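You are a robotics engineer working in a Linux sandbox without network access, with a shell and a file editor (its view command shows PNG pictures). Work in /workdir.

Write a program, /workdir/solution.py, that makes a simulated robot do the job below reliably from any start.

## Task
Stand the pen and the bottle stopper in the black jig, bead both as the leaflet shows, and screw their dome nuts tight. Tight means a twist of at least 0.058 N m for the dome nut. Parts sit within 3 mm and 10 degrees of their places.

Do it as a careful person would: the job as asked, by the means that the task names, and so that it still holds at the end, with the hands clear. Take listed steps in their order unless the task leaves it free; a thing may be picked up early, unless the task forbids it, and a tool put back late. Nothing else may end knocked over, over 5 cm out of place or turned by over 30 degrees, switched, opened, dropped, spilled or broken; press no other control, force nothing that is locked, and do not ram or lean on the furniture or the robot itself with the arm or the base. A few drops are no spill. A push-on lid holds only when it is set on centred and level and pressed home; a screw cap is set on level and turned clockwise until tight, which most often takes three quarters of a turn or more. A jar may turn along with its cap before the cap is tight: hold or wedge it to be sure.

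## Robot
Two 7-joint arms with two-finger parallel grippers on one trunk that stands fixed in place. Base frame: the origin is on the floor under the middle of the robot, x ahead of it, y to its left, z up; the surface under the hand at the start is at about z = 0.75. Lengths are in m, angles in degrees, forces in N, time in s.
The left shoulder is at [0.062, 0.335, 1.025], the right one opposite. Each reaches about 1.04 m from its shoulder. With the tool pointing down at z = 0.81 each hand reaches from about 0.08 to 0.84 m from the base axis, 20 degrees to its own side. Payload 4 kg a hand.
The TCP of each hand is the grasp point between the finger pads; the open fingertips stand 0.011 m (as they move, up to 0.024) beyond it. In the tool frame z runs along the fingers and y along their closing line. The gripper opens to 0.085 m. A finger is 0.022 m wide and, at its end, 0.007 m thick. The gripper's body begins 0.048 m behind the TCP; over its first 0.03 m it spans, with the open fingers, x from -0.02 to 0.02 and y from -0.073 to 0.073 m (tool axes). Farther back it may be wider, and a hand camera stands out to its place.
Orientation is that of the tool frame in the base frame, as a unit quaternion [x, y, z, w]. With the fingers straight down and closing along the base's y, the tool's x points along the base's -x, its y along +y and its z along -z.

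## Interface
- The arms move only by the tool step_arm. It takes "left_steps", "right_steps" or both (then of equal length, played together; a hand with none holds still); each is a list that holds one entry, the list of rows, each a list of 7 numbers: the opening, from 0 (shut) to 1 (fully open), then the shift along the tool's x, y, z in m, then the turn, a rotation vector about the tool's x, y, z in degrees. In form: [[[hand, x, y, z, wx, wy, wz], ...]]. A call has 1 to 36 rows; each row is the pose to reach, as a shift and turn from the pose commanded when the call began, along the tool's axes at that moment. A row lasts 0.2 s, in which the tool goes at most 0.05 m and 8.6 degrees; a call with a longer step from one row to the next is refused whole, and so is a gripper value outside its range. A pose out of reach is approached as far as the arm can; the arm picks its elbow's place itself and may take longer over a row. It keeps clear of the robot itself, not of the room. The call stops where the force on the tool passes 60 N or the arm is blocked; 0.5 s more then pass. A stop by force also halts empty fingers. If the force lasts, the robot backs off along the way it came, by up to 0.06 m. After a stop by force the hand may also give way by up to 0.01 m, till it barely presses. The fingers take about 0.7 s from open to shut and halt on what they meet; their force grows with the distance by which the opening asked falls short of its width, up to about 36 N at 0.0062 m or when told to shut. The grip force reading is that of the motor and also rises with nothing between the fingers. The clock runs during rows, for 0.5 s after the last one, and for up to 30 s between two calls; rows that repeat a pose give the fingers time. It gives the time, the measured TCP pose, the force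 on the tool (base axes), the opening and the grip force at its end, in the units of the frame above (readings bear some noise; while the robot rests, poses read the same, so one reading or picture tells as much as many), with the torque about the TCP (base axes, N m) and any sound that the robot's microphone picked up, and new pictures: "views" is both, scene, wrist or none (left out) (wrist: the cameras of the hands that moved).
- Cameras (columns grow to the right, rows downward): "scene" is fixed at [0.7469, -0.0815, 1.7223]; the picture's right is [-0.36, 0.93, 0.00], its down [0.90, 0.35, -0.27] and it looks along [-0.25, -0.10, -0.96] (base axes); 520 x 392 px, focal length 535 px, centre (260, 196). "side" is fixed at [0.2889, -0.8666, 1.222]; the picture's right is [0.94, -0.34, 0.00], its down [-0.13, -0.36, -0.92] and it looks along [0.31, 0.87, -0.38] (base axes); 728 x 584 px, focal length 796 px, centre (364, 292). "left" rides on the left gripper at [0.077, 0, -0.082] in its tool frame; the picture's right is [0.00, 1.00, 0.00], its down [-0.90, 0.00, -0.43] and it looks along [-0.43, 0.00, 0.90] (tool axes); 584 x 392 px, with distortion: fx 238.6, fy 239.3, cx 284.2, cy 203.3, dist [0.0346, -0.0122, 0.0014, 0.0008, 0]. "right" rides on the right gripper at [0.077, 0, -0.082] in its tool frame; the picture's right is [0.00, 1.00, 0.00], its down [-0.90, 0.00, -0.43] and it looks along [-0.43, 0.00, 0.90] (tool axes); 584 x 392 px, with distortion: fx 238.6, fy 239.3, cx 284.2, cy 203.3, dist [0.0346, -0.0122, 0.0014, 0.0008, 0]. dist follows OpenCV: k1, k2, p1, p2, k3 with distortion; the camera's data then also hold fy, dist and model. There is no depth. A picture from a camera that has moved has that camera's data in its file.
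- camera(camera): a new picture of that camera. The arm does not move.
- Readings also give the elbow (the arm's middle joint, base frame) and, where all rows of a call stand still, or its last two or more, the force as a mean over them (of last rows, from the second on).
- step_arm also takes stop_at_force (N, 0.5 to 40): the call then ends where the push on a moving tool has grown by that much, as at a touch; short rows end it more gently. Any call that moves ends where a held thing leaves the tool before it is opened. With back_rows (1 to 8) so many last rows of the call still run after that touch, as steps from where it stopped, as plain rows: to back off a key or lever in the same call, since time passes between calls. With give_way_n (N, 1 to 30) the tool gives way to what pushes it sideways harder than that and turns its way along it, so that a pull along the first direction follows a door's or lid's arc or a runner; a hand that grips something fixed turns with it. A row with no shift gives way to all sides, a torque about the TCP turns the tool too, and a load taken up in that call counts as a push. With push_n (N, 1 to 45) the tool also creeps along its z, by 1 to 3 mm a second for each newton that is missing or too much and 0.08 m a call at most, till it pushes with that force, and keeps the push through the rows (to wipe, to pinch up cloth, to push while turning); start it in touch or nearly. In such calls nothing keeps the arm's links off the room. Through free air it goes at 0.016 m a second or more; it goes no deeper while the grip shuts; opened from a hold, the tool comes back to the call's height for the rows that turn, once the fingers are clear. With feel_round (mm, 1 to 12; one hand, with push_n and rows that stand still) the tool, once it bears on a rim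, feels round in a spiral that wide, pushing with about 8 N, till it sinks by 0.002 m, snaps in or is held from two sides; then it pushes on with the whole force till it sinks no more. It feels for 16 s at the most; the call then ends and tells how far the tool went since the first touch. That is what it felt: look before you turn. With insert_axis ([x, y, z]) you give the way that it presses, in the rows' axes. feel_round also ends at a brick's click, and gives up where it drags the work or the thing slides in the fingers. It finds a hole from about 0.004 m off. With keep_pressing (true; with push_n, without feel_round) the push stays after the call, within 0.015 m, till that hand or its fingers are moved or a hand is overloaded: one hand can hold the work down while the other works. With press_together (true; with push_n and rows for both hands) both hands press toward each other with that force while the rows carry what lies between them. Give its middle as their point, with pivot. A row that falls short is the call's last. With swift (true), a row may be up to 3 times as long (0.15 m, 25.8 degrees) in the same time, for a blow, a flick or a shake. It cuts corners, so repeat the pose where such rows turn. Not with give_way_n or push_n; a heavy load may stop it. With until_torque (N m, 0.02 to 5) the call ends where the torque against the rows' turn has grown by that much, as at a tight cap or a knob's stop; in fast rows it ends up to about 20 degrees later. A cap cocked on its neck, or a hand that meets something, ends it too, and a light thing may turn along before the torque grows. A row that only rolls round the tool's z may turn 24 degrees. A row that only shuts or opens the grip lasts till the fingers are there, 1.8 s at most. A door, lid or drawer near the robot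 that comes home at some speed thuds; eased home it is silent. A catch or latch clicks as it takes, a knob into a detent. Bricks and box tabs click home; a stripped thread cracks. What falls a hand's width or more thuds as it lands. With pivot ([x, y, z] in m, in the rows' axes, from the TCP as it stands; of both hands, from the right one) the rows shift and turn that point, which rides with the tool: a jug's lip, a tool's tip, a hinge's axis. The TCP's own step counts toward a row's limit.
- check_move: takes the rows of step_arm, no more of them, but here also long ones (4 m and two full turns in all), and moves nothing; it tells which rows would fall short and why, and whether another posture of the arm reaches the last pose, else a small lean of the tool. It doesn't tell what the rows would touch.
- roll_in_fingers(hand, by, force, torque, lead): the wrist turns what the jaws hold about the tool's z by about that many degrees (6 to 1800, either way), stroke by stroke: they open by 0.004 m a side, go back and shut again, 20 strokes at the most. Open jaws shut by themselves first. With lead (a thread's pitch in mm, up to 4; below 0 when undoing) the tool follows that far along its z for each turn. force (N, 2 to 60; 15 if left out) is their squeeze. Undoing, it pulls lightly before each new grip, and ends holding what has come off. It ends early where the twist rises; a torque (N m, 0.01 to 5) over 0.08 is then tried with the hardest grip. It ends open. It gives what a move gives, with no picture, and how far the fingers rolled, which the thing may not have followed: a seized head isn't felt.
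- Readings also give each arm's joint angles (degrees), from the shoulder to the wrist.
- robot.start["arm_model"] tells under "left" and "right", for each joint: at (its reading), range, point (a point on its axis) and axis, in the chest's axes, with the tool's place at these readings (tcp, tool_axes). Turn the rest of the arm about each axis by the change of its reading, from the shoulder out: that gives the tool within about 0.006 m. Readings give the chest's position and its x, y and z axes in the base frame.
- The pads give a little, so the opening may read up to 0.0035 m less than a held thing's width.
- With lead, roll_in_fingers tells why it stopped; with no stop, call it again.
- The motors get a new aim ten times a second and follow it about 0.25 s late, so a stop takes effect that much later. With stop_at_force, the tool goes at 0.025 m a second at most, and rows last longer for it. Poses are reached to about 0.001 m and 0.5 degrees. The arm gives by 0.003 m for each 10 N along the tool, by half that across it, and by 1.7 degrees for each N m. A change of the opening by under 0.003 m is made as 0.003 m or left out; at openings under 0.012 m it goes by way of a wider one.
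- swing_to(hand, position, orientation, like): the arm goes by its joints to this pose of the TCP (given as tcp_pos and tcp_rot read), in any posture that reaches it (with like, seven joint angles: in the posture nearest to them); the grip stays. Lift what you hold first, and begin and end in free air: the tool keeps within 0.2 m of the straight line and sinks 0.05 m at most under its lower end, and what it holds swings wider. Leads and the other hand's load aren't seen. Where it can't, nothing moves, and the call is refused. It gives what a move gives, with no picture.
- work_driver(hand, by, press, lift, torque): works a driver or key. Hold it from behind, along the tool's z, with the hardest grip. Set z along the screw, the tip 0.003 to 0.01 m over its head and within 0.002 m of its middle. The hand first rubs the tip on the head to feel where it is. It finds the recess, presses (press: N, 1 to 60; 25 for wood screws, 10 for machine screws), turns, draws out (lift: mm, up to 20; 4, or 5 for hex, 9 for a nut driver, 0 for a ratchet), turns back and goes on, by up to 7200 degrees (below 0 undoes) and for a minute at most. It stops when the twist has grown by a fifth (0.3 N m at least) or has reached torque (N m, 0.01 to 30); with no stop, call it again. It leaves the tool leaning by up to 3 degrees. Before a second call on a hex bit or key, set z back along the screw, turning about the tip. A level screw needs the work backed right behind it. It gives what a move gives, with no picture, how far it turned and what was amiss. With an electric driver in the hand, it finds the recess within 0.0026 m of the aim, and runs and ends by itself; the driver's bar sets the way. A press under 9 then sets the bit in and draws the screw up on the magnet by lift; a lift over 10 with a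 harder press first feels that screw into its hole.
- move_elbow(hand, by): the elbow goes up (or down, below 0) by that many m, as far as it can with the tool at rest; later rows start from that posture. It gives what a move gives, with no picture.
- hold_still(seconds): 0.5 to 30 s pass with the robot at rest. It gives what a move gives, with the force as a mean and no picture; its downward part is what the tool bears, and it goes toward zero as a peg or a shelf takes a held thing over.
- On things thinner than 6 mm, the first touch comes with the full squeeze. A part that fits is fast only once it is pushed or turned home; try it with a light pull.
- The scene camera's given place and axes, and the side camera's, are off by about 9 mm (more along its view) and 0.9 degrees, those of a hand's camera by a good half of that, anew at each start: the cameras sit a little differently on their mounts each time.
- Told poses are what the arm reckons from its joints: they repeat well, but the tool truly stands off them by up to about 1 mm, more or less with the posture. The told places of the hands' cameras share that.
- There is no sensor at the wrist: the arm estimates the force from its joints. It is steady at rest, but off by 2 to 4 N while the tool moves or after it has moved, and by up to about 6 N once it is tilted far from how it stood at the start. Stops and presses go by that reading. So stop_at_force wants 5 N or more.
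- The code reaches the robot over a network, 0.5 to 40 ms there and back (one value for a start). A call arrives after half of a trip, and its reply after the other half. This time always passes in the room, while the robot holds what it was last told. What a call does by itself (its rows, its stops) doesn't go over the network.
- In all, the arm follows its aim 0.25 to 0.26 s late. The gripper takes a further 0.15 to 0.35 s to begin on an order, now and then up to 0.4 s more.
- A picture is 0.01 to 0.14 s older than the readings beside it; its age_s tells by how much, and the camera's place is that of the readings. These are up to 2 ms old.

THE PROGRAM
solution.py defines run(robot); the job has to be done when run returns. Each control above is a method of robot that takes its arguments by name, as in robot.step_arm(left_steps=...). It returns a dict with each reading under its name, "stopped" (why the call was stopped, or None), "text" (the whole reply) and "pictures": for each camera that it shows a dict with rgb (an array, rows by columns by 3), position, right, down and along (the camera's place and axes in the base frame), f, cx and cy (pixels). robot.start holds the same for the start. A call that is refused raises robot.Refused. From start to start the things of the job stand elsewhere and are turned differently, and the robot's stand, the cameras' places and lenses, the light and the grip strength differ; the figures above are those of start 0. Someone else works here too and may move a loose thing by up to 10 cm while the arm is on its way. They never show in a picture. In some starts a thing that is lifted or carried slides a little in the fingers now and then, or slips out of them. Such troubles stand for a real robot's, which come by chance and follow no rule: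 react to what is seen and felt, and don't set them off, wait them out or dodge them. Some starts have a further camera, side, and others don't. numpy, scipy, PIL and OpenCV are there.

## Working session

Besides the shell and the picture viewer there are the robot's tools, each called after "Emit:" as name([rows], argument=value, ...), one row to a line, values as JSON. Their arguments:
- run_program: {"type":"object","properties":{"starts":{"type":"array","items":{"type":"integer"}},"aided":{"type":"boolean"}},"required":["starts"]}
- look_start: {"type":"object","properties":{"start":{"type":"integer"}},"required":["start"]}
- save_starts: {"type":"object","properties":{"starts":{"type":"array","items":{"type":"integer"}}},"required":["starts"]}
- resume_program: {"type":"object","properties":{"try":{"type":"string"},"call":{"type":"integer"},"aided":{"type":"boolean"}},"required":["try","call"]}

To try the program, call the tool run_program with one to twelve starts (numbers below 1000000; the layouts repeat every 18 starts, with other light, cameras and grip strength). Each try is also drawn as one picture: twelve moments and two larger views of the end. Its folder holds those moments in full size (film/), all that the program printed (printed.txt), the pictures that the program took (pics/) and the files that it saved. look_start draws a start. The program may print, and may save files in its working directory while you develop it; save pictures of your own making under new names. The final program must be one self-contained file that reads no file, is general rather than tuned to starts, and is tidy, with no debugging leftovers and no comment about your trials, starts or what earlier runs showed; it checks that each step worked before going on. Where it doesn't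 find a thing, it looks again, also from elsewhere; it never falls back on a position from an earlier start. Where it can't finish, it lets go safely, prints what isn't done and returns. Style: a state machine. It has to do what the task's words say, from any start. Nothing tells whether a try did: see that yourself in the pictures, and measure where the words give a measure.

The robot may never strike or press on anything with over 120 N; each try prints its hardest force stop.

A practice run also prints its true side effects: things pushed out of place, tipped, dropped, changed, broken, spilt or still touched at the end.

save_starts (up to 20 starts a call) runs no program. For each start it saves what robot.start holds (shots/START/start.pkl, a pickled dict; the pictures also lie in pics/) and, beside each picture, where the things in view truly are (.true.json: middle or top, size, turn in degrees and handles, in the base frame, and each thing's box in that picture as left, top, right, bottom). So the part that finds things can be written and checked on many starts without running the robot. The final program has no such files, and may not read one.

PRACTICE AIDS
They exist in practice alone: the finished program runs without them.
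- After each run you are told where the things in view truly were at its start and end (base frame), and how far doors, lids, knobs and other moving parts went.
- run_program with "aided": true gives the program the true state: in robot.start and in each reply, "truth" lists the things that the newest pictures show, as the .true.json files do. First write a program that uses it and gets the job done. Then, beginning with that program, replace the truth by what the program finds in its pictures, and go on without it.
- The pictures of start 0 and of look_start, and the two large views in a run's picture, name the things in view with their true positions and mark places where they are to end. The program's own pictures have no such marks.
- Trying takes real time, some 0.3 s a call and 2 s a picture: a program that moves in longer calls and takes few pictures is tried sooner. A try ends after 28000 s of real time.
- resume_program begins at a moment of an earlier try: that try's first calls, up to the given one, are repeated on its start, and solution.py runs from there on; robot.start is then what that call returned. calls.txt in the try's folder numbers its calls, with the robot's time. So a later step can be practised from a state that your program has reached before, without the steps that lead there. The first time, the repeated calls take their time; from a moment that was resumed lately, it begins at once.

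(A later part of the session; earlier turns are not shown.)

Emit:
run_program(starts=[1,3,8,12], aided=true)

```text
start 1: the program ran to its end; ended at 943 s after 406 calls; force stops 0; side effects: none; picture: runs/014_start1/film.png
truly, at the start (base frame, m): pen blank middle [0.676, 0.035, 0.794], turned 0.0 degrees; round pink bead middle [0.57, -0.105, 0.783], turned -90.0 degrees; gold spacer middle [0.666, 0.165, 0.78], turned -90.0 degrees; faceted white bead middle [0.595, 0.22, 0.783], turned -90.0 degrees; gold spacer middle [0.547, -0.16, 0.78], turned -90.0 degrees; round purple bead middle [0.643, 0.22, 0.783], turned -90.0 degrees; silver spacer middle [0.522, -0.105, 0.78], turned -90.0 degrees; bottle stopper middle [0.512, 0.022, 0.794], turned -177.0 degrees; silver spacer middle [0.57, 0.165, 0.78], turned -90.0 degrees; round teal bead middle [0.522, 0.165, 0.783], turned -90.0 degrees; gold spacer middle [0.595, -0.16, 0.78], turned -90.0 degrees; faceted blue bead middle [0.618, 0.165, 0.783], turned -90.0 degrees; gold spacer middle [0.643, -0.16, 0.78], turned -90.0 degrees; round yellow bead middle [0.618, -0.105, 0.783], turned -90.0 degrees; dome nut middle [0.547, 0.22, 0.784], turned -90.0 degrees; dome nut middle [0.666, -0.105, 0.784], turned -90.0 degrees
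truly, at the end (base frame, m): pen blank middle [0.595, 0.072, 0.866], turned 47.0 degrees; round pink bead middle [0.595, 0.073, 0.878], turned -78.0 degrees; gold spacer middle [0.595, -0.012, 0.897], turned -109.0 degrees; faceted white bead middle [0.595, 0.072, 0.901], turned -99.0 degrees; gold spacer middle [0.595, 0.072, 0.89], turned -78.0 degrees; round purple bead middle [0.595, 0.072, 0.923], turned -106.0 degrees; silver spacer middle [0.595, -0.012, 0.852], turned -83.0 degrees; bottle stopper middle [0.595, -0.012, 0.856], turned 37.0 degrees; silver spacer middle [0.595, 0.072, 0.935], turned -98.0 degrees; round teal bead middle [0.595, -0.013, 0.863], turned -115.0 degrees; gold spacer middle [0.595, -0.012, 0.875], turned -86.0 degrees; faceted blue bead middle [0.595, -0.012, 0.886], turned -103.0 degrees; gold spacer middle [0.595, 0.072, 0.912], turned -78.0 degrees; round yellow bead middle [0.595, -0.012, 0.908], turned -85.0 degrees; dome nut middle [0.595, 0.072, 0.947], turned -121.0 degrees; dome nut middle [0.595, -0.012, 0.924], turned -93.0 degrees
3, 0.935] [0.931, 0.939] 1
stopper yellow right [0.618, -0.105, 0.783] gap 0.042 0 20
    grip 398.0 [-4.9  0.5 19.5] tilt 0 w 0.0176
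    carried 400.3 [-5.2 -0.3 20. ] tilt 1 w 0.0176
    before 402.8 [-4.5  0.3 20. ] tilt 0 w 0.0176
    rod [0.595, -0.012, 0.858] 1
    try [0. 0.] False -6.7
    end [0.595, -0.012, 0.91] [0.903, 0.918] 0
pen nut left [0.547, 0.22, 0.784] gap 0.059 0 20
    grip 421.8 [-4.2 -0.2 18.4] tilt 0 w 0.0148
    carried 424.5 [-4.3 -0.3 19.5] tilt 1 w 0.0148
    before 427.0 [-4.  -0.3 19.1] tilt 0 w 0.0148
    rod [0.595, 0.073, 0.866] 1
    try [0. 0.] False -2.5
    end [0.595, 0.073, 0.951] [0.943, 0.96] 0
stopper nut right [0.666, -0.105, 0.784] gap 0.043 0 20
    grip 446.8 [-3.2 -0.3 18.3] tilt 0 w 0.0148
    carried 449.1 [-3.5 -0.4 18.2] tilt 1 w 0.0148
    before 451.6 [-4.2 -0.  18.6] tilt 1 w 0.0148
    rod [0.595, -0.012, 0.858] 0
    try [0. 0.] False -1.9
    end [0.595, -0.012, 0.928] [0.92, 0.937] 0
hold pen right 20 80 0.019
    held 0.0109 30.8 [1.6, -5.1, -0.2] [  30.   68.  -29.  116.  156.   92. -156.]
    nut [0.595, 0.073, 0.951] 0 [0.943, 0.96] lean 0.0
    w 0.0148
    roll 542.3 strokes: 6 [0.941, 0.958] rel 336.0 part 46.0 0 [0.5944 0.0733 0.9677]
    roll 613.0 strokes: 6 [0.939, 0.956] rel 171.0 part 47.0 0 [0.595  0.0742 0.965 ]
    roll 652.1 stopped: the twist at the wrist rose to the torque asked for [0.939, 0.956] rel 196.0 part 47.0 0 [0.5939 0.0733 0.9645]
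    roll 663.1 stopped: the twist at the wrist rose to the torque asked for [0.939, 0.956] rel 193.0 part 47.0 0 [0.5938 0.073  0.9647]
    roll 674.1 stopped: the twist at the wrist rose to the torque asked for [0.939, 0.956] rel 192.0 part 47.0 0 [0.5937 0.0728 0.9648]
hold stopper left -10 80 0.021
    held 0.0244 18.1 [-1.7, 3.2, -1.1] [ 33.  67. -26. 119. -35. -96.  18.]
    nut [0.595, -0.012, 0.928] 0 [0.92, 0.937] lean 0.0
    w 0.0148
    roll 785.1 strokes: 6 [0.918, 0.935] rel 46.0 part 37.0 0 [ 0.5957 -0.0127  0.9438]
    roll 856.0 strokes: 6 [0.916, 0.934] rel 207.0 part 37.0 1 [ 0.5944 -0.0116  0.9431]
    roll 894.2 stopped: the twist at the wrist rose to the torque asked for [0.916, 0.933] rel 230.0 part 37.0 0 [ 0.5936 -0.0103  0.9432]
    roll 905.3 stopped: the twist at the wrist rose to the torque asked for [0.916, 0.933] rel 233.0 part 37.0 0 [ 0.5935 -0.01    0.9434]
    roll 916.8 stopped: the twist at the wrist rose to the torque asked for [0.916, 0.933] rel 230.0 part 37.0 0 [ 0.5938 -0.0099  0.9435]
done 943.3

start 3: the program ran to its end; ended at 806 s after 423 calls; force stops 0; side effects: none; picture: runs/014_start3/film.png
truly, at the start (base frame, m): pen blank middle [0.776, -0.065, 0.794], turned 0.0 degrees; round pink bead middle [0.67, -0.205, 0.783], turned -90.0 degrees; gold spacer middle [0.766, 0.065, 0.78], turned -90.0 degrees; faceted white bead middle [0.695, 0.12, 0.783], turned -90.0 degrees; gold spacer middle [0.647, -0.26, 0.78], turned -90.0 degrees; round purple bead middle [0.743, 0.12, 0.783], turned -90.0 degrees; silver spacer middle [0.622, -0.205, 0.78], turned -90.0 degrees; bottle stopper middle [0.612, -0.078, 0.794], turned -177.0 degrees; silver spacer middle [0.67, 0.065, 0.78], turned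 -90.0 degrees; round teal bead middle [0.622, 0.065, 0.783], turned -90.0 degrees; gold spacer middle [0.695, -0.26, 0.78], turned -90.0 degrees; faceted blue bead middle [0.718, 0.065, 0.783], turned -90.0 degrees; gold spacer middle [0.743, -0.26, 0.78], turned -90.0 degrees; round yellow bead middle [0.718, -0.205, 0.783], turned -90.0 degrees; dome nut middle [0.647, 0.12, 0.784], turned -90.0 degrees; dome nut middle [0.766, -0.205, 0.784], turned -90.0 degrees
truly, at the end (base frame, m): pen blank middle [0.695, -0.029, 0.866], turned 37.0 degrees; round pink bead middle [0.695, -0.029, 0.878], turned -79.0 degrees; gold spacer middle [0.638, -0.136, 0.78], turned -82.0 degrees; faceted white bead middle [0.696, -0.029, 0.901], turned -84.0 degrees; gold spacer middle [0.695, -0.029, 0.89], turned -94.0 degrees; round purple bead middle [0.695, -0.029, 0.923], turned -106.0 degrees; silver spacer middle [0.695, -0.109, 0.867], turned -128.0 degrees; bottle stopper middle [0.703, -0.113, 0.87], turned 31.0 degrees; silver spacer middle [0.695, -0.029, 0.935], turned -97.0 degrees; round teal bead middle [0.695, -0.109, 0.879], turned -128.0 degrees; gold spacer middle [0.699, -0.109, 0.89], turned -122.0 degrees; faceted blue bead middle [0.618, -0.069, 0.783], turned 131.0 degrees; gold spacer middle [0.695, -0.029, 0.912], turned -68.0 degrees; round yellow bead middle [0.599, -0.328, 0.759], turned -13.0 degrees; dome nut middle [0.696, -0.029, 0.947], turned -106.0 degrees; dome nut middle [0.639, -0.174, 0.783], turned 133.0 degrees
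False -2.6
    end [0.696, -0.027, 0.951] [0.943, 0.96] 0
stopper nut right [0.766, -0.205, 0.784] gap 0.039 0 20
    grip 482.3 [-2.9 -0.9 18.4] tilt 1 w 0.0148
    carried 484.9 [-3.4 -1.4 18.8] tilt 1 w 0.0148
    before 487.4 [-3.4 -0.8 18.9] tilt 1 w 0.0148
    rod [0.703, -0.106, 0.87] 15
    try [0. 0.] False -5.0
   ! 494.2 heard: thud
    end [0.696, -0.027, 0.951] [0.943, 0.96] 0
hold pen left -30 80 0.041
    held 0.0108 26.7 [-0.4, 1.8, 3.0] [  8.  69. -31. 110.   4. -72.  29.]
    nut [0.695, -0.028, 0.951] 0 [0.943, 0.96] lean 5.0
    w 0.0148
    roll 582.9 strokes: 6 [0.941, 0.958] rel 44.0 part 33.0 1 [ 0.6907 -0.0297  0.9685]
    roll 642.3 strokes: 5 [0.94, 0.957] rel 35.0 part 32.0 1 [ 0.6918 -0.0285  0.9674]
    roll 695.6 stopped: the twist at the wrist rose to the torque asked for [0.939, 0.956] rel 216.0 part 32.0 1 [ 0.691  -0.0289  0.9674]
    roll 706.8 stopped: the twist at the wrist rose to the torque asked for [0.939, 0.956] rel 212.0 part 32.0 1 [ 0.6909 -0.0287  0.9676]
    roll 718.2 stopped: the twist at the wrist rose to the torque asked for [0.939, 0.956] rel 208.0 part 33.0 1 [ 0.6908 -0.0286  0.9678]
hold stopper left -10 80 0.021
    held 0.0248 16.0 [-1.4, 5.3, 5.9] [ 32.  71. -30.  91. -34. -79.  35.]
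    nut [0.693, -0.028, 0.947] 1 [0.938, 0.956] lean 0.0
   ! 752.0 right hand out of reach, approached as far as the arm can: row 1 (row 1: joint 4 at its end (1 is at the shoulder); short by 0.005 m and 1.0 degrees)
    w 0.0348
    roll 766.9 stopped: the jaws are shut, and hold nothing [0.938, 0.956] rel 225.0 part 31.0 12 [ 0.6901 -0.0305  0.949 ]
    roll 769.0 stopped: the jaws are shut, and hold nothing [0.938, 0.956] rel 225.0 part 31.0 12 [ 0.6901 -0.0305  0.9491]
    roll 771.0 stopped: the jaws are shut, and hold nothing [0.938, 0.956] rel 225.0 part 31.0 12 [ 0.6901 -0.0305  0.9491]
    roll 773.0 stopped: the jaws are shut, and hold nothing [0.938, 0.956] rel 225.0 part 31.0 12 [ 0.6901 -0.0305  0.9491]
    roll 775.1 stopped: the jaws are shut, and hold nothing [0.938, 0.956] rel 225.0 part 31.0 12 [ 0.6901 -0.0305  0.9491]
    roll 777.1 stopped: the jaws are shut, and hold nothing [0.938, 0.956] rel 225.0 part 31.0 12 [ 0.6901 -0.0305  0.9491]
    roll 779.2 stopped: the jaws are shut, and hold nothing [0.938, 0.956] rel 225.0 part 31.0 12 [ 0.6901 -0.0305  0.9491]
    roll 781.2 stopped: the jaws are shut, and hold nothing [0.938, 0.956] rel 225.0 part 31.0 12 [ 0.6901 -0.0305  0.9491]
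done 806.2

start 8: the program ran to its end; ended at 537 s after 388 calls; force stops 0; side effects: none; picture: runs/014_start8/film.png
truly, at the start (base frame, m): pen blank middle [0.776, 0.035, 0.794], turned 0.0 degrees; round pink bead middle [0.67, -0.105, 0.783], turned -90.0 degrees; gold spacer middle [0.766, 0.165, 0.78], turned -90.0 degrees; faceted white bead middle [0.695, 0.22, 0.783], turned -90.0 degrees; gold spacer middle [0.647, -0.16, 0.78], turned -90.0 degrees; round purple bead middle [0.743, 0.22, 0.783], turned -90.0 degrees; silver spacer middle [0.622, -0.105, 0.78], turned -90.0 degrees; bottle stopper middle [0.612, 0.022, 0.794], turned -177.0 degrees; silver spacer middle [0.67, 0.165, 0.78], turned -90.0 degrees; round teal bead middle [0.622, 0.165, 0.783], turned -90.0 degrees; gold spacer middle [0.695, -0.16, 0.78], turned -90.0 degrees; faceted blue bead middle [0.718, 0.165, 0.783], turned -90.0 degrees; gold spacer middle [0.743, -0.16, 0.78], turned -90.0 degrees; round yellow bead middle [0.718, -0.105, 0.783], turned -90.0 degrees; dome nut middle [0.647, 0.22, 0.784], turned -90.0 degrees; dome nut middle [0.766, -0.105, 0.784], turned -90.0 degrees
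truly, at the end (base frame, m): pen blank middle [0.803, 0.059, 0.792], turned 66.0 degrees; round pink bead middle [0.758, 0.026, 0.785], turned 53.0 degrees; gold spacer middle [0.725, -0.038, 0.897], turned -86.0 degrees; faceted white bead middle [0.669, 0.116, 0.783], turned -53.0 degrees; gold spacer middle [0.754, 0.053, 0.782], turned 96.0 degrees; round purple bead middle [0.486, 0.372, 0.757], turned -2.0 degrees; silver spacer middle [0.726, -0.037, 0.852], turned -77.0 degrees; bottle stopper middle [0.726, -0.037, 0.857], turned 47.0 degrees; silver spacer middle [0.649, 0.101, 0.78], turned -141.0 degrees; round teal bead middle [0.726, -0.037, 0.864], turned -111.0 degrees; gold spacer middle [0.726, -0.038, 0.875], turned -79.0 degrees; faceted blue bead middle [0.725, -0.038, 0.886], turned -94.0 degrees; gold spacer middle [0.767, 0.06, 0.78], turned 126.0 degrees; round yellow bead middle [0.725, -0.039, 0.909], turned -73.0 degrees; dome nut middle [0.734, -0.003, 0.794], turned -99.0 degrees; dome nut middle [0.766, -0.105, 0.784], turned -90.0 degrees
.792] 81
    try [0. 0.] False -6.6
    end [0.696, -0.013, 0.852] [0.848, 0.856] 1
stopper yellow right [0.718, -0.105, 0.783] gap 0.04 0 20
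    grip 409.1 [-4.6 -0.7 18.8] tilt 0 w 0.0176
    carried 411.4 [-4.8 -0.  19.1] tilt 0 w 0.0176
    before 413.9 [-4.7  0.4 18.8] tilt 0 w 0.0176
    rod [0.695, -0.012, 0.857] 1
    try [0. 0.] False -7.4
    end [0.694, -0.013, 0.909] [0.901, 0.916] 1
pen nut left [0.647, 0.22, 0.784] gap 0.059 0 20
    grip 435.4 [-2.8  0.5 18.1] tilt 0 w 0.0149
    carried 438.2 [-2.1  0.1 18.7] tilt 1 w 0.0149
    before 442.1 [-2.5 -0.  18.4] tilt 0 w 0.0149
    rod [0.803, 0.059, 0.792] 81
    try [0. 0.] False -4.8
    end [0.708, 0.018, 0.795] [0.786, 0.804] 4
stopper nut left [0.709, 0.018, 0.794] gap 0.027 0 20
    grip 460.0 [ 5.5  3.2 35.4] tilt 0 w 0.0
EMPTY [{'name': 'dome nut', 'centre': [0.72, 0.008, 0.794], 'size': [0.015, 0.015, 0.017], 'yaw': -113.0, 'tilt': 0, 'foot_top_z': [0.786, 0.803]}, {'name': 'dome nut', 'centre': [0.766, -0.105, 0.784], 'size': [0.015, 0.015, 0.017], 'yaw': -90.0, 'tilt': 0, 'foot_top_z': [0.776, 0.793]}]
stopper nut left [0.72, 0.008, 0.794] gap 0.027 0 20
    grip 469.9 [ 5.9  0.6 32.5] tilt 25 w 0.0
EMPTY [{'name': 'dome nut', 'centre': [0.731, 0.006, 0.796], 'size': [0.015, 0.015, 0.017], 'yaw': -111.0, 'tilt': 25, 'foot_top_z': [0.784, 0.808]}, {'name': 'dome nut', 'centre': [0.766, -0.105, 0.784], 'size': [0.015, 0.015, 0.017], 'yaw': -90.0, 'tilt': 0, 'foot_top_z': [0.776, 0.793]}]
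stopper nut left [0.728, 0.002, 0.794] gap 0.027 0 20
    grip 480.7 [ 2.4  2.5 33.3] tilt 0 w 0.0
EMPTY [{'name': 'dome nut', 'centre': [0.735, -0.003, 0.794], 'size': [0.015, 0.015, 0.017], 'yaw': -109.0, 'tilt': 0, 'foot_top_z': [0.786, 0.803]}, {'name': 'dome nut', 'centre': [0.766, -0.105, 0.784], 'size': [0.015, 0.015, 0.017], 'yaw': -90.0, 'tilt': 0, 'foot_top_z': [0.776, 0.793]}]
hold pen right 20 80 0.019
    held 0.0 26.9 [-0.8, 1.7, -1.4] [ 24.  68. -25. 103. -18. -75.  26.]
    nut [0.734, -0.003, 0.794] 0 [0.786, 0.803] lean 1.5
   ! 512.6 left hand out of reach, approached as far as the arm can: row 2 (row 2: joint 4 at its end (1 is at the shoulder); short by 0.009 m and 1.0 degrees)
   ! 513.4 left hand out of reach, approached as far as the arm can: row 1 (row 1: joint 4 at its end (1 is at the shoulder); short by 0.031 m and 2.0 degrees)
    w 0.012
    roll 517.0 stopped: the jaws are shut, and hold nothing [0.786, 0.803] rel 195.0 part 66.0 81 [0.7043 0.0478 0.996 ]
done 537.3

start 12: the program ran to its end; ended at 901 s after 517 calls; force stops 0; side effects: none; picture: runs/014_start12/film.png
truly, at the start (base frame, m): pen blank middle [0.676, 0.085, 0.794], turned 0.0 degrees; round pink bead middle [0.57, -0.055, 0.783], turned -90.0 degrees; gold spacer middle [0.666, 0.215, 0.78], turned -90.0 degrees; faceted white bead middle [0.595, 0.27, 0.783], turned -90.0 degrees; gold spacer middle [0.547, -0.11, 0.78], turned -90.0 degrees; round purple bead middle [0.643, 0.27, 0.783], turned -90.0 degrees; silver spacer middle [0.522, -0.055, 0.78], turned -90.0 degrees; bottle stopper middle [0.512, 0.072, 0.794], turned -177.0 degrees; silver spacer middle [0.57, 0.215, 0.78], turned -90.0 degrees; round teal bead middle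 [0.522, 0.215, 0.783], turned -90.0 degrees; gold spacer middle [0.595, -0.11, 0.78], turned -90.0 degrees; faceted blue bead middle [0.618, 0.215, 0.783], turned -90.0 degrees; gold spacer middle [0.643, -0.11, 0.78], turned -90.0 degrees; round yellow bead middle [0.618, -0.055, 0.783], turned -90.0 degrees; dome nut middle [0.547, 0.27, 0.784], turned -90.0 degrees; dome nut middle [0.666, -0.055, 0.784], turned -90.0 degrees
truly, at the end (base frame, m): pen blank middle [0.595, 0.125, 0.866], turned 12.0 degrees; round pink bead middle [0.594, 0.126, 0.878], turned -111.0 degrees; gold spacer middle [0.493, -0.056, 0.78], turned -85.0 degrees; faceted white bead middle [0.594, 0.126, 0.901], turned -139.0 degrees; gold spacer middle [0.594, 0.126, 0.89], turned -109.0 degrees; round purple bead middle [0.594, 0.127, 0.923], turned -136.0 degrees; silver spacer middle [0.582, -0.065, 0.78], turned 20.0 degrees; bottle stopper middle [0.596, 0.039, 0.856], turned 42.0 degrees; silver spacer middle [0.594, 0.127, 0.935], turned -120.0 degrees; round teal bead middle [0.453, -0.107, 0.759], turned 46.0 degrees; gold spacer middle [0.594, 0.126, 0.912], turned -169.0 degrees; faceted blue bead middle [0.542, 0.121, 0.784], turned -95.0 degrees; gold spacer middle [0.643, -0.11, 0.78], turned -90.0 degrees; round yellow bead middle [0.708, 0.014, 0.782], turned -102.0 degrees; dome nut middle [0.594, 0.127, 0.947], turned -156.0 degrees; dome nut middle [0.643, 0.116, 0.783], turned 84.0 degrees
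 0.27, 0.784] gap 0.059 0 20
    grip 545.5 [-4.   0.1 18.5] tilt 0 w 0.0149
    carried 548.2 [-4.   0.2 18.3] tilt 0 w 0.0149
    before 550.7 [-3.8 -0.  18.4] tilt 0 w 0.0149
    rod [0.596, 0.122, 0.866] 0
    try [0. 0.] True -2.5
    end [0.596, 0.124, 0.951] [0.943, 0.96] 1
stopper nut right [0.666, -0.055, 0.784] gap 0.044 0 20
    grip 571.2 [-3.5 -0.1 19.3] tilt 0 w 0.0149
    carried 573.5 [-3.   0.1 18.3] tilt 1 w 0.0149
    before 576.0 [-3.2 -0.  18.9] tilt 0 w 0.0149
    rod [0.604, 0.033, 0.869] 14
    try [0. 0.] False -5.2
    end [0.597, 0.124, 0.951] [0.943, 0.96] 1
hold pen right 20 80 0.019
    held 0.0109 28.1 [-5.8, -3.1, 3.4] [  36.   68.  -27.  108.  151.   87. -155.]
    nut [0.597, 0.123, 0.951] 1 [0.943, 0.96] lean 0.0
    w 0.0149
    roll 668.1 strokes: 6 [0.941, 0.958] rel 9.0 part 13.0 0 [0.5964 0.1225 0.9679]
    roll 738.0 strokes: 6 [0.939, 0.956] rel 205.0 part 13.0 0 [0.5962 0.1229 0.9661]
    roll 785.4 stopped: the twist at the wrist rose to the torque asked for [0.939, 0.956] rel 197.0 part 13.0 0 [0.5961 0.123  0.9658]
    roll 796.5 stopped: the twist at the wrist rose to the torque asked for [0.939, 0.956] rel 194.0 part 13.0 0 [0.5962 0.123  0.9659]
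    roll 807.9 stopped: the twist at the wrist rose to the torque asked for [0.939, 0.956] rel 192.0 part 13.0 0 [0.5962 0.1229 0.966 ]
hold stopper right 30 80 0.039
    held 0.0245 16.7 [-1.6, -3.2, 1.6] [ 16.  69. -30. 124.  -3. -90.  27.]
    nut [0.596, 0.123, 0.947] 0 [0.939, 0.956] lean 0.0
    w 0.0319
    roll 868.2 stopped: the jaws are shut, and hold nothing [0.938, 0.956] rel 159.0 part 43.0 1 [0.6021 0.1139 0.9449]
    roll 870.2 stopped: the jaws are shut, and hold nothing [0.938, 0.956] rel 159.0 part 43.0 1 [0.6021 0.1139 0.9449]
    roll 872.2 stopped: the jaws are shut, and hold nothing [0.938, 0.956] rel 159.0 part 43.0 1 [0.6022 0.1139 0.9449]
    roll 874.2 stopped: the jaws are shut, and hold nothing [0.938, 0.956] rel 159.0 part 43.0 1 [0.6021 0.1139 0.9449]
    roll 876.2 stopped: the jaws are shut, and hold nothing [0.938, 0.956] rel 159.0 part 43.0 1 [0.6021 0.1139 0.9449]
    roll 878.2 stopped: the jaws are shut, and hold nothing [0.938, 0.956] rel 159.0 part 43.0 1 [0.6021 0.1139 0.9449]
    roll 880.2 stopped: the jaws are shut, and hold nothing [0.938, 0.956] rel 159.0 part 43.0 1 [0.6021 0.1139 0.9449]
    roll 882.2 stopped: the jaws are shut, and hold nothing [0.938, 0.956] rel 159.0 part 43.0 1 [0.6021 0.1139 0.9449]
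done 900.6
```

```bash
cd /workdir; ls runs
```

```text
002_start5
003_start0
004_start0
005_start0
006_start0
007_start0
008_start0
009_start0
010_start0
011_start0
012_start0
013_start0
014_start1
014_start12
014_start3
014_start8
```

```bash
cd /workdir; ls -l --time-style=full-iso runs/014_*/printed.txt runs/014_*/solution.py; for s in 1 3; do echo == $s; head -60 runs/014_start$s/printed.txt | cut -c1-220; done
```

```text
-rw-r--r-- 1 agent agent  6518 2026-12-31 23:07:27.854785841 +0000 runs/014_start1/printed.txt
-rw-r--r-- 1 agent agent 33881 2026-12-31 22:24:14.371958822 +0000 runs/014_start1/solution.py
-rw-r--r-- 1 agent agent  7913 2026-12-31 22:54:59.162754262 +0000 runs/014_start12/printed.txt
-rw-r--r-- 1 agent agent 33881 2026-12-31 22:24:14.287121691 +0000 runs/014_start12/solution.py
-rw-r--r-- 1 agent agent  7308 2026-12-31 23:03:46.942776523 +0000 runs/014_start3/printed.txt
-rw-r--r-- 1 agent agent 33881 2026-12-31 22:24:14.501702505 +0000 runs/014_start3/solution.py
-rw-r--r-- 1 agent agent  6688 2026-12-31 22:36:45.390708129 +0000 runs/014_start8/printed.txt
-rw-r--r-- 1 agent agent 33881 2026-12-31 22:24:14.287121691 +0000 runs/014_start8/solution.py
== 1
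pen roll 0 hd 40
    grip 63.5 [-23.5  -1.   -2.5] tilt 90 w 0.0109
    up 66.2 [-24.   -0.3  -3.1] tilt 90 w 0.0109
    turned 70.7 [-23.8   0.4  -3.3] tilt 0 w 0.0109
    over 72.9 [-23.9   0.2  -3.2] tilt 0 w 0.0109
    in False [  0.5  -0.5 -34.8] [0.595, 0.072, 0.875] 0
    stood [0.595, 0.072, 0.866] 0 [0.786, 0.945]
stopper roll 0 hd 40
    grip 96.1 [-3.5 -0.4 12.6] tilt 90 w 0.0241
    up 99.1 [-3.4 -1.2 12.3] tilt 90 w 0.0241
    turned 103.6 [-3.5  0.2 12.6] tilt 0 w 0.0241
    over 105.8 [-3.   0.2 12.4] tilt 0 w 0.0241
    in False [  0.6   0.5 -41.4] [0.595, -0.012, 0.859] 0
    stood [0.595, -0.012, 0.859] 0 [0.793, 0.926]
pen pink right [0.57, -0.105, 0.783] gap 0.027 0 20
    grip 137.2 [-4.3 -0.4 19.2] tilt 0 w 0.0176
    carried 140.0 [-4.2 -0.1 19.9] tilt 0 w 0.0176
    before 142.4 [-4.7 -0.7 19.4] tilt 0 w 0.0176
    rod [0.595, 0.072, 0.866] 0
    try [0. 0.] False -7.2
    end [0.595, 0.072, 0.878] [0.871, 0.886] 0
stopper silver right [0.522, -0.105, 0.78] gap 0.043 0 20
    grip 159.7 [-6.  -0.8 23. ] tilt 1 w 0.0129
    carried 162.0 [-5.8 -0.4 23.2] tilt 1 w 0.0129
    before 164.5 [-5.8 -0.4 23.1] tilt 1 w 0.0129
    rod [0.595, -0.012, 0.859] 0
    try [0. 0.] False -6.6
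    end [0.595, -0.012, 0.855] [0.851, 0.859] 0
pen gold right [0.547, -0.16, 0.78] gap 0.038 0 20
    grip 182.8 [-6.7 -0.5 23.2] tilt 0 w 0.0129
    carried 185.7 [-5.6 -0.2 23.8] tilt 1 w 0.0129
    before 188.2 [-5.9 -0.4 23.5] tilt 0 w 0.0129
    rod [0.595, 0.072, 0.866] 0
    try [0. 0.] False -7.5
    end [0.595, 0.072, 0.89] [0.886, 0.894] 0
stopper teal left [0.522, 0.165, 0.783] gap 0.015 -10 20
    grip 212.7 [-4.3 -0.3 19. ] tilt 0 w 0.0176
    carried 215.6 [-4.5 -0.3 19.4] tilt 0 w 0.0176
    before 218.1 [-4.  -0.2 19.7] tilt 0 w 0.0176
    rod [0.595, -0.012, 0.859] 0
    try [0. 0.] False -6.9
    end [0.595, -0.012, 0.866] [0.859, 0.874] 0
pen white left [0.595, 0.22, 0.783] gap 0.048 0 20
    grip 235.8 [-4.2 -0.1 20.1] tilt 0 w 0.0165
    carried 238.5 [-4.4 -0.4 19.7] tilt 0 w 0.0165
    before 241.0 [-4.8 -0.8 20.3] tilt 0 w 0.016
    rod [0.595, 0.072, 0.866] 0
    try [0. 0.] False -7.5
    end [0.595, 0.072, 0.901] [0.894, 0.908] 0
stopper gold right [0.595, -0.16, 0.78] gap 0.043 0 20
    grip 261.6 [-5.6 -0.1 23.9] tilt 0 w 0.0132
    carried 264.1 [-4.9 -0.5 23.8] tilt 1 w 0.0132
    before 266.6 [-5.7  0.2 23.5] tilt 0 w 0.0132
    rod [0.595, -0.012, 0.859] 0
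    try [0. 0.] False -6.6
    end [0.596, -0.011, 0.877] [0.873, 0.881] 0
pen gold right [0.643, -0.16, 0.78] gap 0.048 0 20
    grip 283.7 [-5.5 -0.5 23.1] tilt 1 w 0.0132
    carried 286.6 [-5.9 -0.8 24.6] tilt 0 w 0.0132
    before 289.1 [-5.5  0.  24.3] tilt 0 w 0.0132
== 3
pen roll 8 hd 40
    grip 63.7 [-24.    1.   -2.6] tilt 90 w 0.0108
    up 66.5 [-24.5  -0.   -2.5] tilt 90 w 0.0108
    turned 70.8 [-25.6   1.1  -2.3] tilt 0 w 0.0108
    over 74.0 [-26.    1.7  -3.1] tilt 0 w 0.0108
    in False [  0.1  -2.6 -34.4] [0.696, -0.028, 0.877] 1
    stood [0.695, -0.028, 0.866] 0 [0.786, 0.946]
stopper roll 0 hd 40
    grip 97.8 [-4.9  0.  12.3] tilt 90 w 0.0241
    up 100.6 [-5.2  0.7 12.7] tilt 90 w 0.0241
    turned 105.1 [-7.2  1.4 12.2] tilt 0 w 0.0237
    over 108.4 [-7.   0.9 11.9] tilt 1 w 0.0237
    in True [  0.3  -1.1 -26.4] [0.697, -0.111, 0.877] 2
    stood [0.697, -0.111, 0.877] 2 [0.81, 0.943]
pen pink right [0.67, -0.205, 0.783] gap 0.023 0 20
    grip 138.2 [-4.6 -1.2 19. ] tilt 1 w 0.0185
    carried 140.9 [-4.2 -1.3 19.6] tilt 1 w 0.0185
    before 143.5 [-4.2 -1.5 19.1] tilt 1 w 0.0185
    rod [0.695, -0.028, 0.866] 0
    try [0. 0.] False -6.9
    end [0.695, -0.028, 0.878] [0.871, 0.886] 1
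stopper silver right [0.622, -0.205, 0.78] gap 0.04 0 20
    grip 162.2 [-5.3 -1.2 23.3] tilt 0 w 0.0137
    carried 164.5 [-5.1 -1.1 23.2] tilt 0 w 0.0137
    before 167.1 [-5.7 -1.1 23.4] tilt 3 w 0.0133
    rod [0.697, -0.111, 0.877] 2
    try [0. 0.] False -6.2
    end [0.693, -0.111, 0.866] [0.86, 0.872] 13
pen gold right [0.647, -0.26, 0.78] gap 0.035 0 20
    grip 185.5 [-5.3 -1.5 22.9] tilt 0 w 0.0137
    carried 188.4 [-5.4 -1.2 22.3] tilt 0 w 0.0137
    before 191.0 [-4.6 -1.2 22.4] tilt 0 w 0.0137
    rod [0.695, -0.028, 0.866] 1
    try [0. 0.] False -7.0
    end [0.694, -0.026, 0.89] [0.886, 0.894] 1
stopper teal right [0.622, 0.065, 0.783] gap 0.038 0 20
    grip 208.9 [-4.6 -1.2 18.8] tilt 0 w 0.0185
    carried 212.1 [-4.6 -1.  18.6] tilt 0 w 0.0185
    before 214.6 [-5.1 -0.7 18.8] tilt 0 w 0.0185
    rod [0.702, -0.108, 0.869] 13
    try [0. 0.] False -7.0
    end [0.694, -0.111, 0.878] [0.868, 0.888] 11
pen white left [0.695, 0.12, 0.783] gap 0.049 0 20
    grip 240.1 [-4.5  0.2 20.4] tilt 0 w 0.016
    carried 242.8 [-5.  -0.1 19.9] tilt 0 w 0.016
    before 245.4 [-5.1 -0.1 20.5] tilt 0 w 0.016
    rod [0.694, -0.027, 0.866] 1
    try [0. 0.] True -0.2
    try [ 2.4 -1.4] True -0.2
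    try [-2.4  1.4] False -6.5
    end [0.694, -0.026, 0.901] [0.894, 0.908] 1
stopper gold right [0.695, -0.26, 0.78] gap 0.04 0 20
    grip 276.6 [-5.9 -1.5 23.3] tilt 0 w 0.014
    carried 279.2 [-6.2 -0.7 22.7] tilt 0 w 0.014
    before 281.8 [-5.4 -1.4 23.3] tilt 0 w 0.014
    rod [0.702, -0.109, 0.869] 13
    try [0. 0.] False -6.6
    end [0.698, -0.11, 0.889] [0.883, 0.894] 12
pen gold right [0.743, -0.26, 0.78] gap 0.047 0 20
    grip 297.9 [-4.9 -1.5 23.2] tilt 0 w 0.014
```

```bash
cd /workdir; for s in 8 12; do echo == $s; head -64 runs/014_start$s/printed.txt | cut -c1-260; done; grep -h -E "LOST|MOVED|EMPTY|NOT ON|!|lies" runs/014_start{1,3,12}/printed.txt | cut -c1-250
```

```text
== 8
pen roll 15 hd 40
    grip 63.0 [-30.   -0.    3.7] tilt 90 w 0.0108
    up 65.7 [-30.   -0.6   3.6] tilt 91 w 0.0108
    turned 69.8 [-29.3  -0.1   3.2] tilt 1 w 0.0108
    over 72.9 [-29.8   0.4   2.9] tilt 1 w 0.0108
    in True [1.2 1.  0.9] [0.704, 0.08, 0.911] 3
   ! 77.0 heard: thud
    stood [0.803, 0.059, 0.792] 81 [0.772, 0.812]
stopper roll 0 hd 40
    grip 92.7 [-3.7 -0.9 12.2] tilt 90 w 0.024
    up 95.5 [-4.  -0.9 12.6] tilt 90 w 0.024
    turned 100.0 [-3.5  0.5 11.6] tilt 0 w 0.024
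    over 104.1 [-2.8  0.3 12.5] tilt 0 w 0.024
    in False [  0.2   0.4 -42.6] [0.695, -0.013, 0.858] 0
    stood [0.695, -0.013, 0.858] 0 [0.792, 0.925]
pen pink right [0.67, -0.105, 0.783] gap 0.025 0 20
MOVED {'name': 'round pink bead', 'centre': [0.639, -0.056, 0.783], 'size': [0.019, 0.019, 0.015], 'yaw': -69.0, 'tilt': 0, 'foot_top_z': [0.776, 0.791]}
pen pink right [0.633, -0.048, 0.783] gap 0.025 0 20
    grip 141.1 [-4.4  0.5 20.5] tilt 0 w 0.0184
    carried 143.7 [-3.8  0.7 20.6] tilt 0 w 0.0184
    before 146.3 [-4.   0.5 19.9] tilt 0 w 0.0184
    rod [0.803, 0.059, 0.792] 81
    try [0. 0.] False -7.3
    end [0.745, 0.035, 0.785] [0.772, 0.798] 89
stopper silver right [0.622, -0.105, 0.78] gap 0.042 0 20
    grip 164.1 [-5.3  0.2 23.5] tilt 0 w 0.0128
    carried 166.4 [-5.3  0.  23.8] tilt 0 w 0.0128
    before 168.9 [-4.8  0.1 23.6] tilt 0 w 0.0128
    rod [0.695, -0.013, 0.858] 0
    try [0. 0.] False -7.3
    end [0.695, -0.013, 0.853] [0.849, 0.857] 0
pen gold right [0.647, -0.16, 0.78] gap 0.036 0 20
    grip 186.3 [-6.3  0.1 22.9] tilt 1 w 0.0132
    carried 189.2 [-6.3 -0.5 22.7] tilt 0 w 0.0132
    before 191.7 [-6.3  0.3 23. ] tilt 1 w 0.0132
    rod [0.803, 0.059, 0.792] 81
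    try [0. 0.] False -7.6
    end [0.754, 0.053, 0.782] [0.773, 0.792] 90
stopper teal left [0.622, 0.165, 0.783] gap 0.02 -20 20
    grip 218.0 [-4.3  0.4 19. ] tilt 0 w 0.018
    carried 220.9 [-4.8 -0.3 19.7] tilt 1 w 0.018
    before 223.4 [-4.4  0.3 20. ] tilt 0 w 0.018
    rod [0.695, -0.012, 0.858] 0
    try [0. 0.] False -6.3
    end [0.695, -0.012, 0.864] [0.857, 0.872] 1
pen white left [0.695, 0.22, 0.783] gap 0.047 0 20
    grip 241.0 [-4.1  0.5 20.3] tilt 0 w 0.0168
    carried 243.8 [-4.6 -0.3 20.8] tilt 0 w 0.0168
    before 246.2 [-3.7 -0.4 20.7] tilt 0 w 0.0168
    rod [0.803, 0.059, 0.792] 81
    try [0. 0.] False -7.4
    end [0.695, 0.072, 0.836] [0.829, 0.843] 1
stopper gold right [0.695, -0.16, 0.78] gap 0.042 0 20
    grip 267.2 [-5.6 -0.3 23. ] tilt 2 w 0.0132
    carried 269.7 [-5.3 -0.2 22.8] tilt 2 w 0.0132
    before 272.1 [-5.8  0.4 23.1] tilt 2 w 0.0132
    rod [0.695, -0.012, 0.857] 1
    try [0. 0.] False -7.1
    end [0.694, -0.012, 0.876] [0.872, 0.88] 0
pen gold right [0.743, -0.16, 0.78] gap 0.047 0 20
    grip 289.7 [-5.8  0.3 24. ] tilt 2 w 0.0132
    carried 292.6 [-6.1 -0.5 24.2] tilt 2 w 0.0132
    before 295.1 [-5.8  0.4 23.1] tilt 2 w 0.0132
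    rod [0.803, 0.059, 0.792] 81
== 12
pen roll 0 hd 40
    grip 63.0 [-23.5  -0.2  -3.6] tilt 90 w 0.0109
    up 66.0 [-22.8   0.5  -3.2] tilt 90 w 0.0109
    turned 70.5 [-22.6   0.4  -3.5] tilt 0 w 0.0109
    over 73.8 [-22.3   0.3  -2.9] tilt 0 w 0.0109
    in False [  0.1   0.3 -34.4] [0.595, 0.122, 0.875] 0
    stood [0.595, 0.122, 0.866] 0 [0.786, 0.945]
stopper roll 0 hd 40
    grip 96.6 [-3.7  0.2 12.9] tilt 90 w 0.0239
    up 99.2 [-4.   0.6 12.4] tilt 90 w 0.0239
    turned 103.8 [-3.5  0.2 12.9] tilt 0 w 0.0239
    over 107.0 [-3.3 -0.  12.6] tilt 0 w 0.0239
    in True [  0.4   0.7 -25.4] [0.595, 0.038, 0.875] 0
    stood [0.596, 0.038, 0.875] 0 [0.808, 0.941]
pen pink right [0.57, -0.055, 0.783] gap 0.029 0 20
    grip 137.2 [-4.1 -0.1 19.1] tilt 0 w 0.018
    carried 139.9 [-4.4 -0.3 19.3] tilt 0 w 0.018
    before 142.3 [-4.  -0.3 19.8] tilt 0 w 0.018
    rod [0.595, 0.122, 0.866] 0
    try [0. 0.] False -7.0
    end [0.595, 0.122, 0.878] [0.871, 0.886] 0
stopper silver right [0.522, -0.055, 0.78] gap 0.044 0 20
    grip 160.6 [-5.6  0.  22.8] tilt 0 w 0.0136
    carried 163.1 [-6.  -0.3 23.2] tilt 2 w 0.0133
    before 165.5 [-5.6 -0.  22.7] tilt 2 w 0.0133
    rod [0.596, 0.038, 0.875] 0
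    try [0. 0.] False -6.3
    end [0.593, 0.036, 0.864] [0.859, 0.87] 9
pen gold right [0.547, -0.11, 0.78] gap 0.039 0 20
    grip 182.3 [-5.5  0.3 23.3] tilt 1 w 0.0127
    carried 185.3 [-5.1  0.4 23.2] tilt 1 w 0.0127
    before 187.7 [-5.5  0.1 23.5] tilt 1 w 0.0127
    rod [0.595, 0.122, 0.866] 0
    try [0. 0.] False -7.1
    end [0.595, 0.122, 0.89] [0.886, 0.894] 0
stopper teal left [0.522, 0.215, 0.783] gap 0.02 -20 20
    grip 213.5 [-4.2 -0.5 19.3] tilt 0 w 0.0183
    carried 216.4 [-4.6  0.  20. ] tilt 1 w 0.0183
    before 218.9 [-4.4  0.  20.3] tilt 0 w 0.0183
    rod [0.599, 0.041, 0.867] 9
    try [0. 0.] True 5.7
    try [ 1.8 -2.1] True 6.0
    try [-1.8  2.1] True 4.4
    try [2.7 0.5] True 6.4
    try [-2.7 -0.5] True -0.2
    try [0.9 2.6] True 5.2
    try [-0.9 -2.6] True -0.0
NOT ON
stopper teal left [0.522, 0.215, 0.783] gap 0.02 -20 20
    grip 263.2 [-3.6  0.  19.4] tilt 0 w 0.018
    carried 266.1 [-4.6 -0.7 19.4] tilt 1 w 0.0177
    before 268.6 [-4.3 -0.4 19. ] tilt 1 w 0.0177
    rod [0.601, 0.039, 0.867] 9
    try [0. 0.] True 3.0
    try [ 1.8 -2.1] True 0.3
    try [-1.8  2.1] True -1.5
    try [2.7 0.5] True 6.2
    try [-2.7 -0.5] True -1.3
    try [0.9 2.6] True 4.4
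    try [-0.9 -2.6] True -1.1
NOT ON
stopper teal left [0.522, 0.216, 0.783] gap 0.02 -20 20
    grip 314.6 [-4.2 -0.4 18.4] tilt 0 w 0.0177
    carried 317.5 [-4.5  0.3 19.2] tilt 1 w 0.0177
   ! 347.2 heard: thud
   ! 391.9 heard: thud
   ! 440.2 heard: thud
   ! 494.2 heard: thud
   ! 752.0 right hand out of reach, approached as far as the arm can: row 1 (row 1: joint 4 at its end (1 is at the shoulder); short by 0.005 m and 1.0 degrees)
NOT ON
NOT ON
   ! 400.7 heard: thud
```

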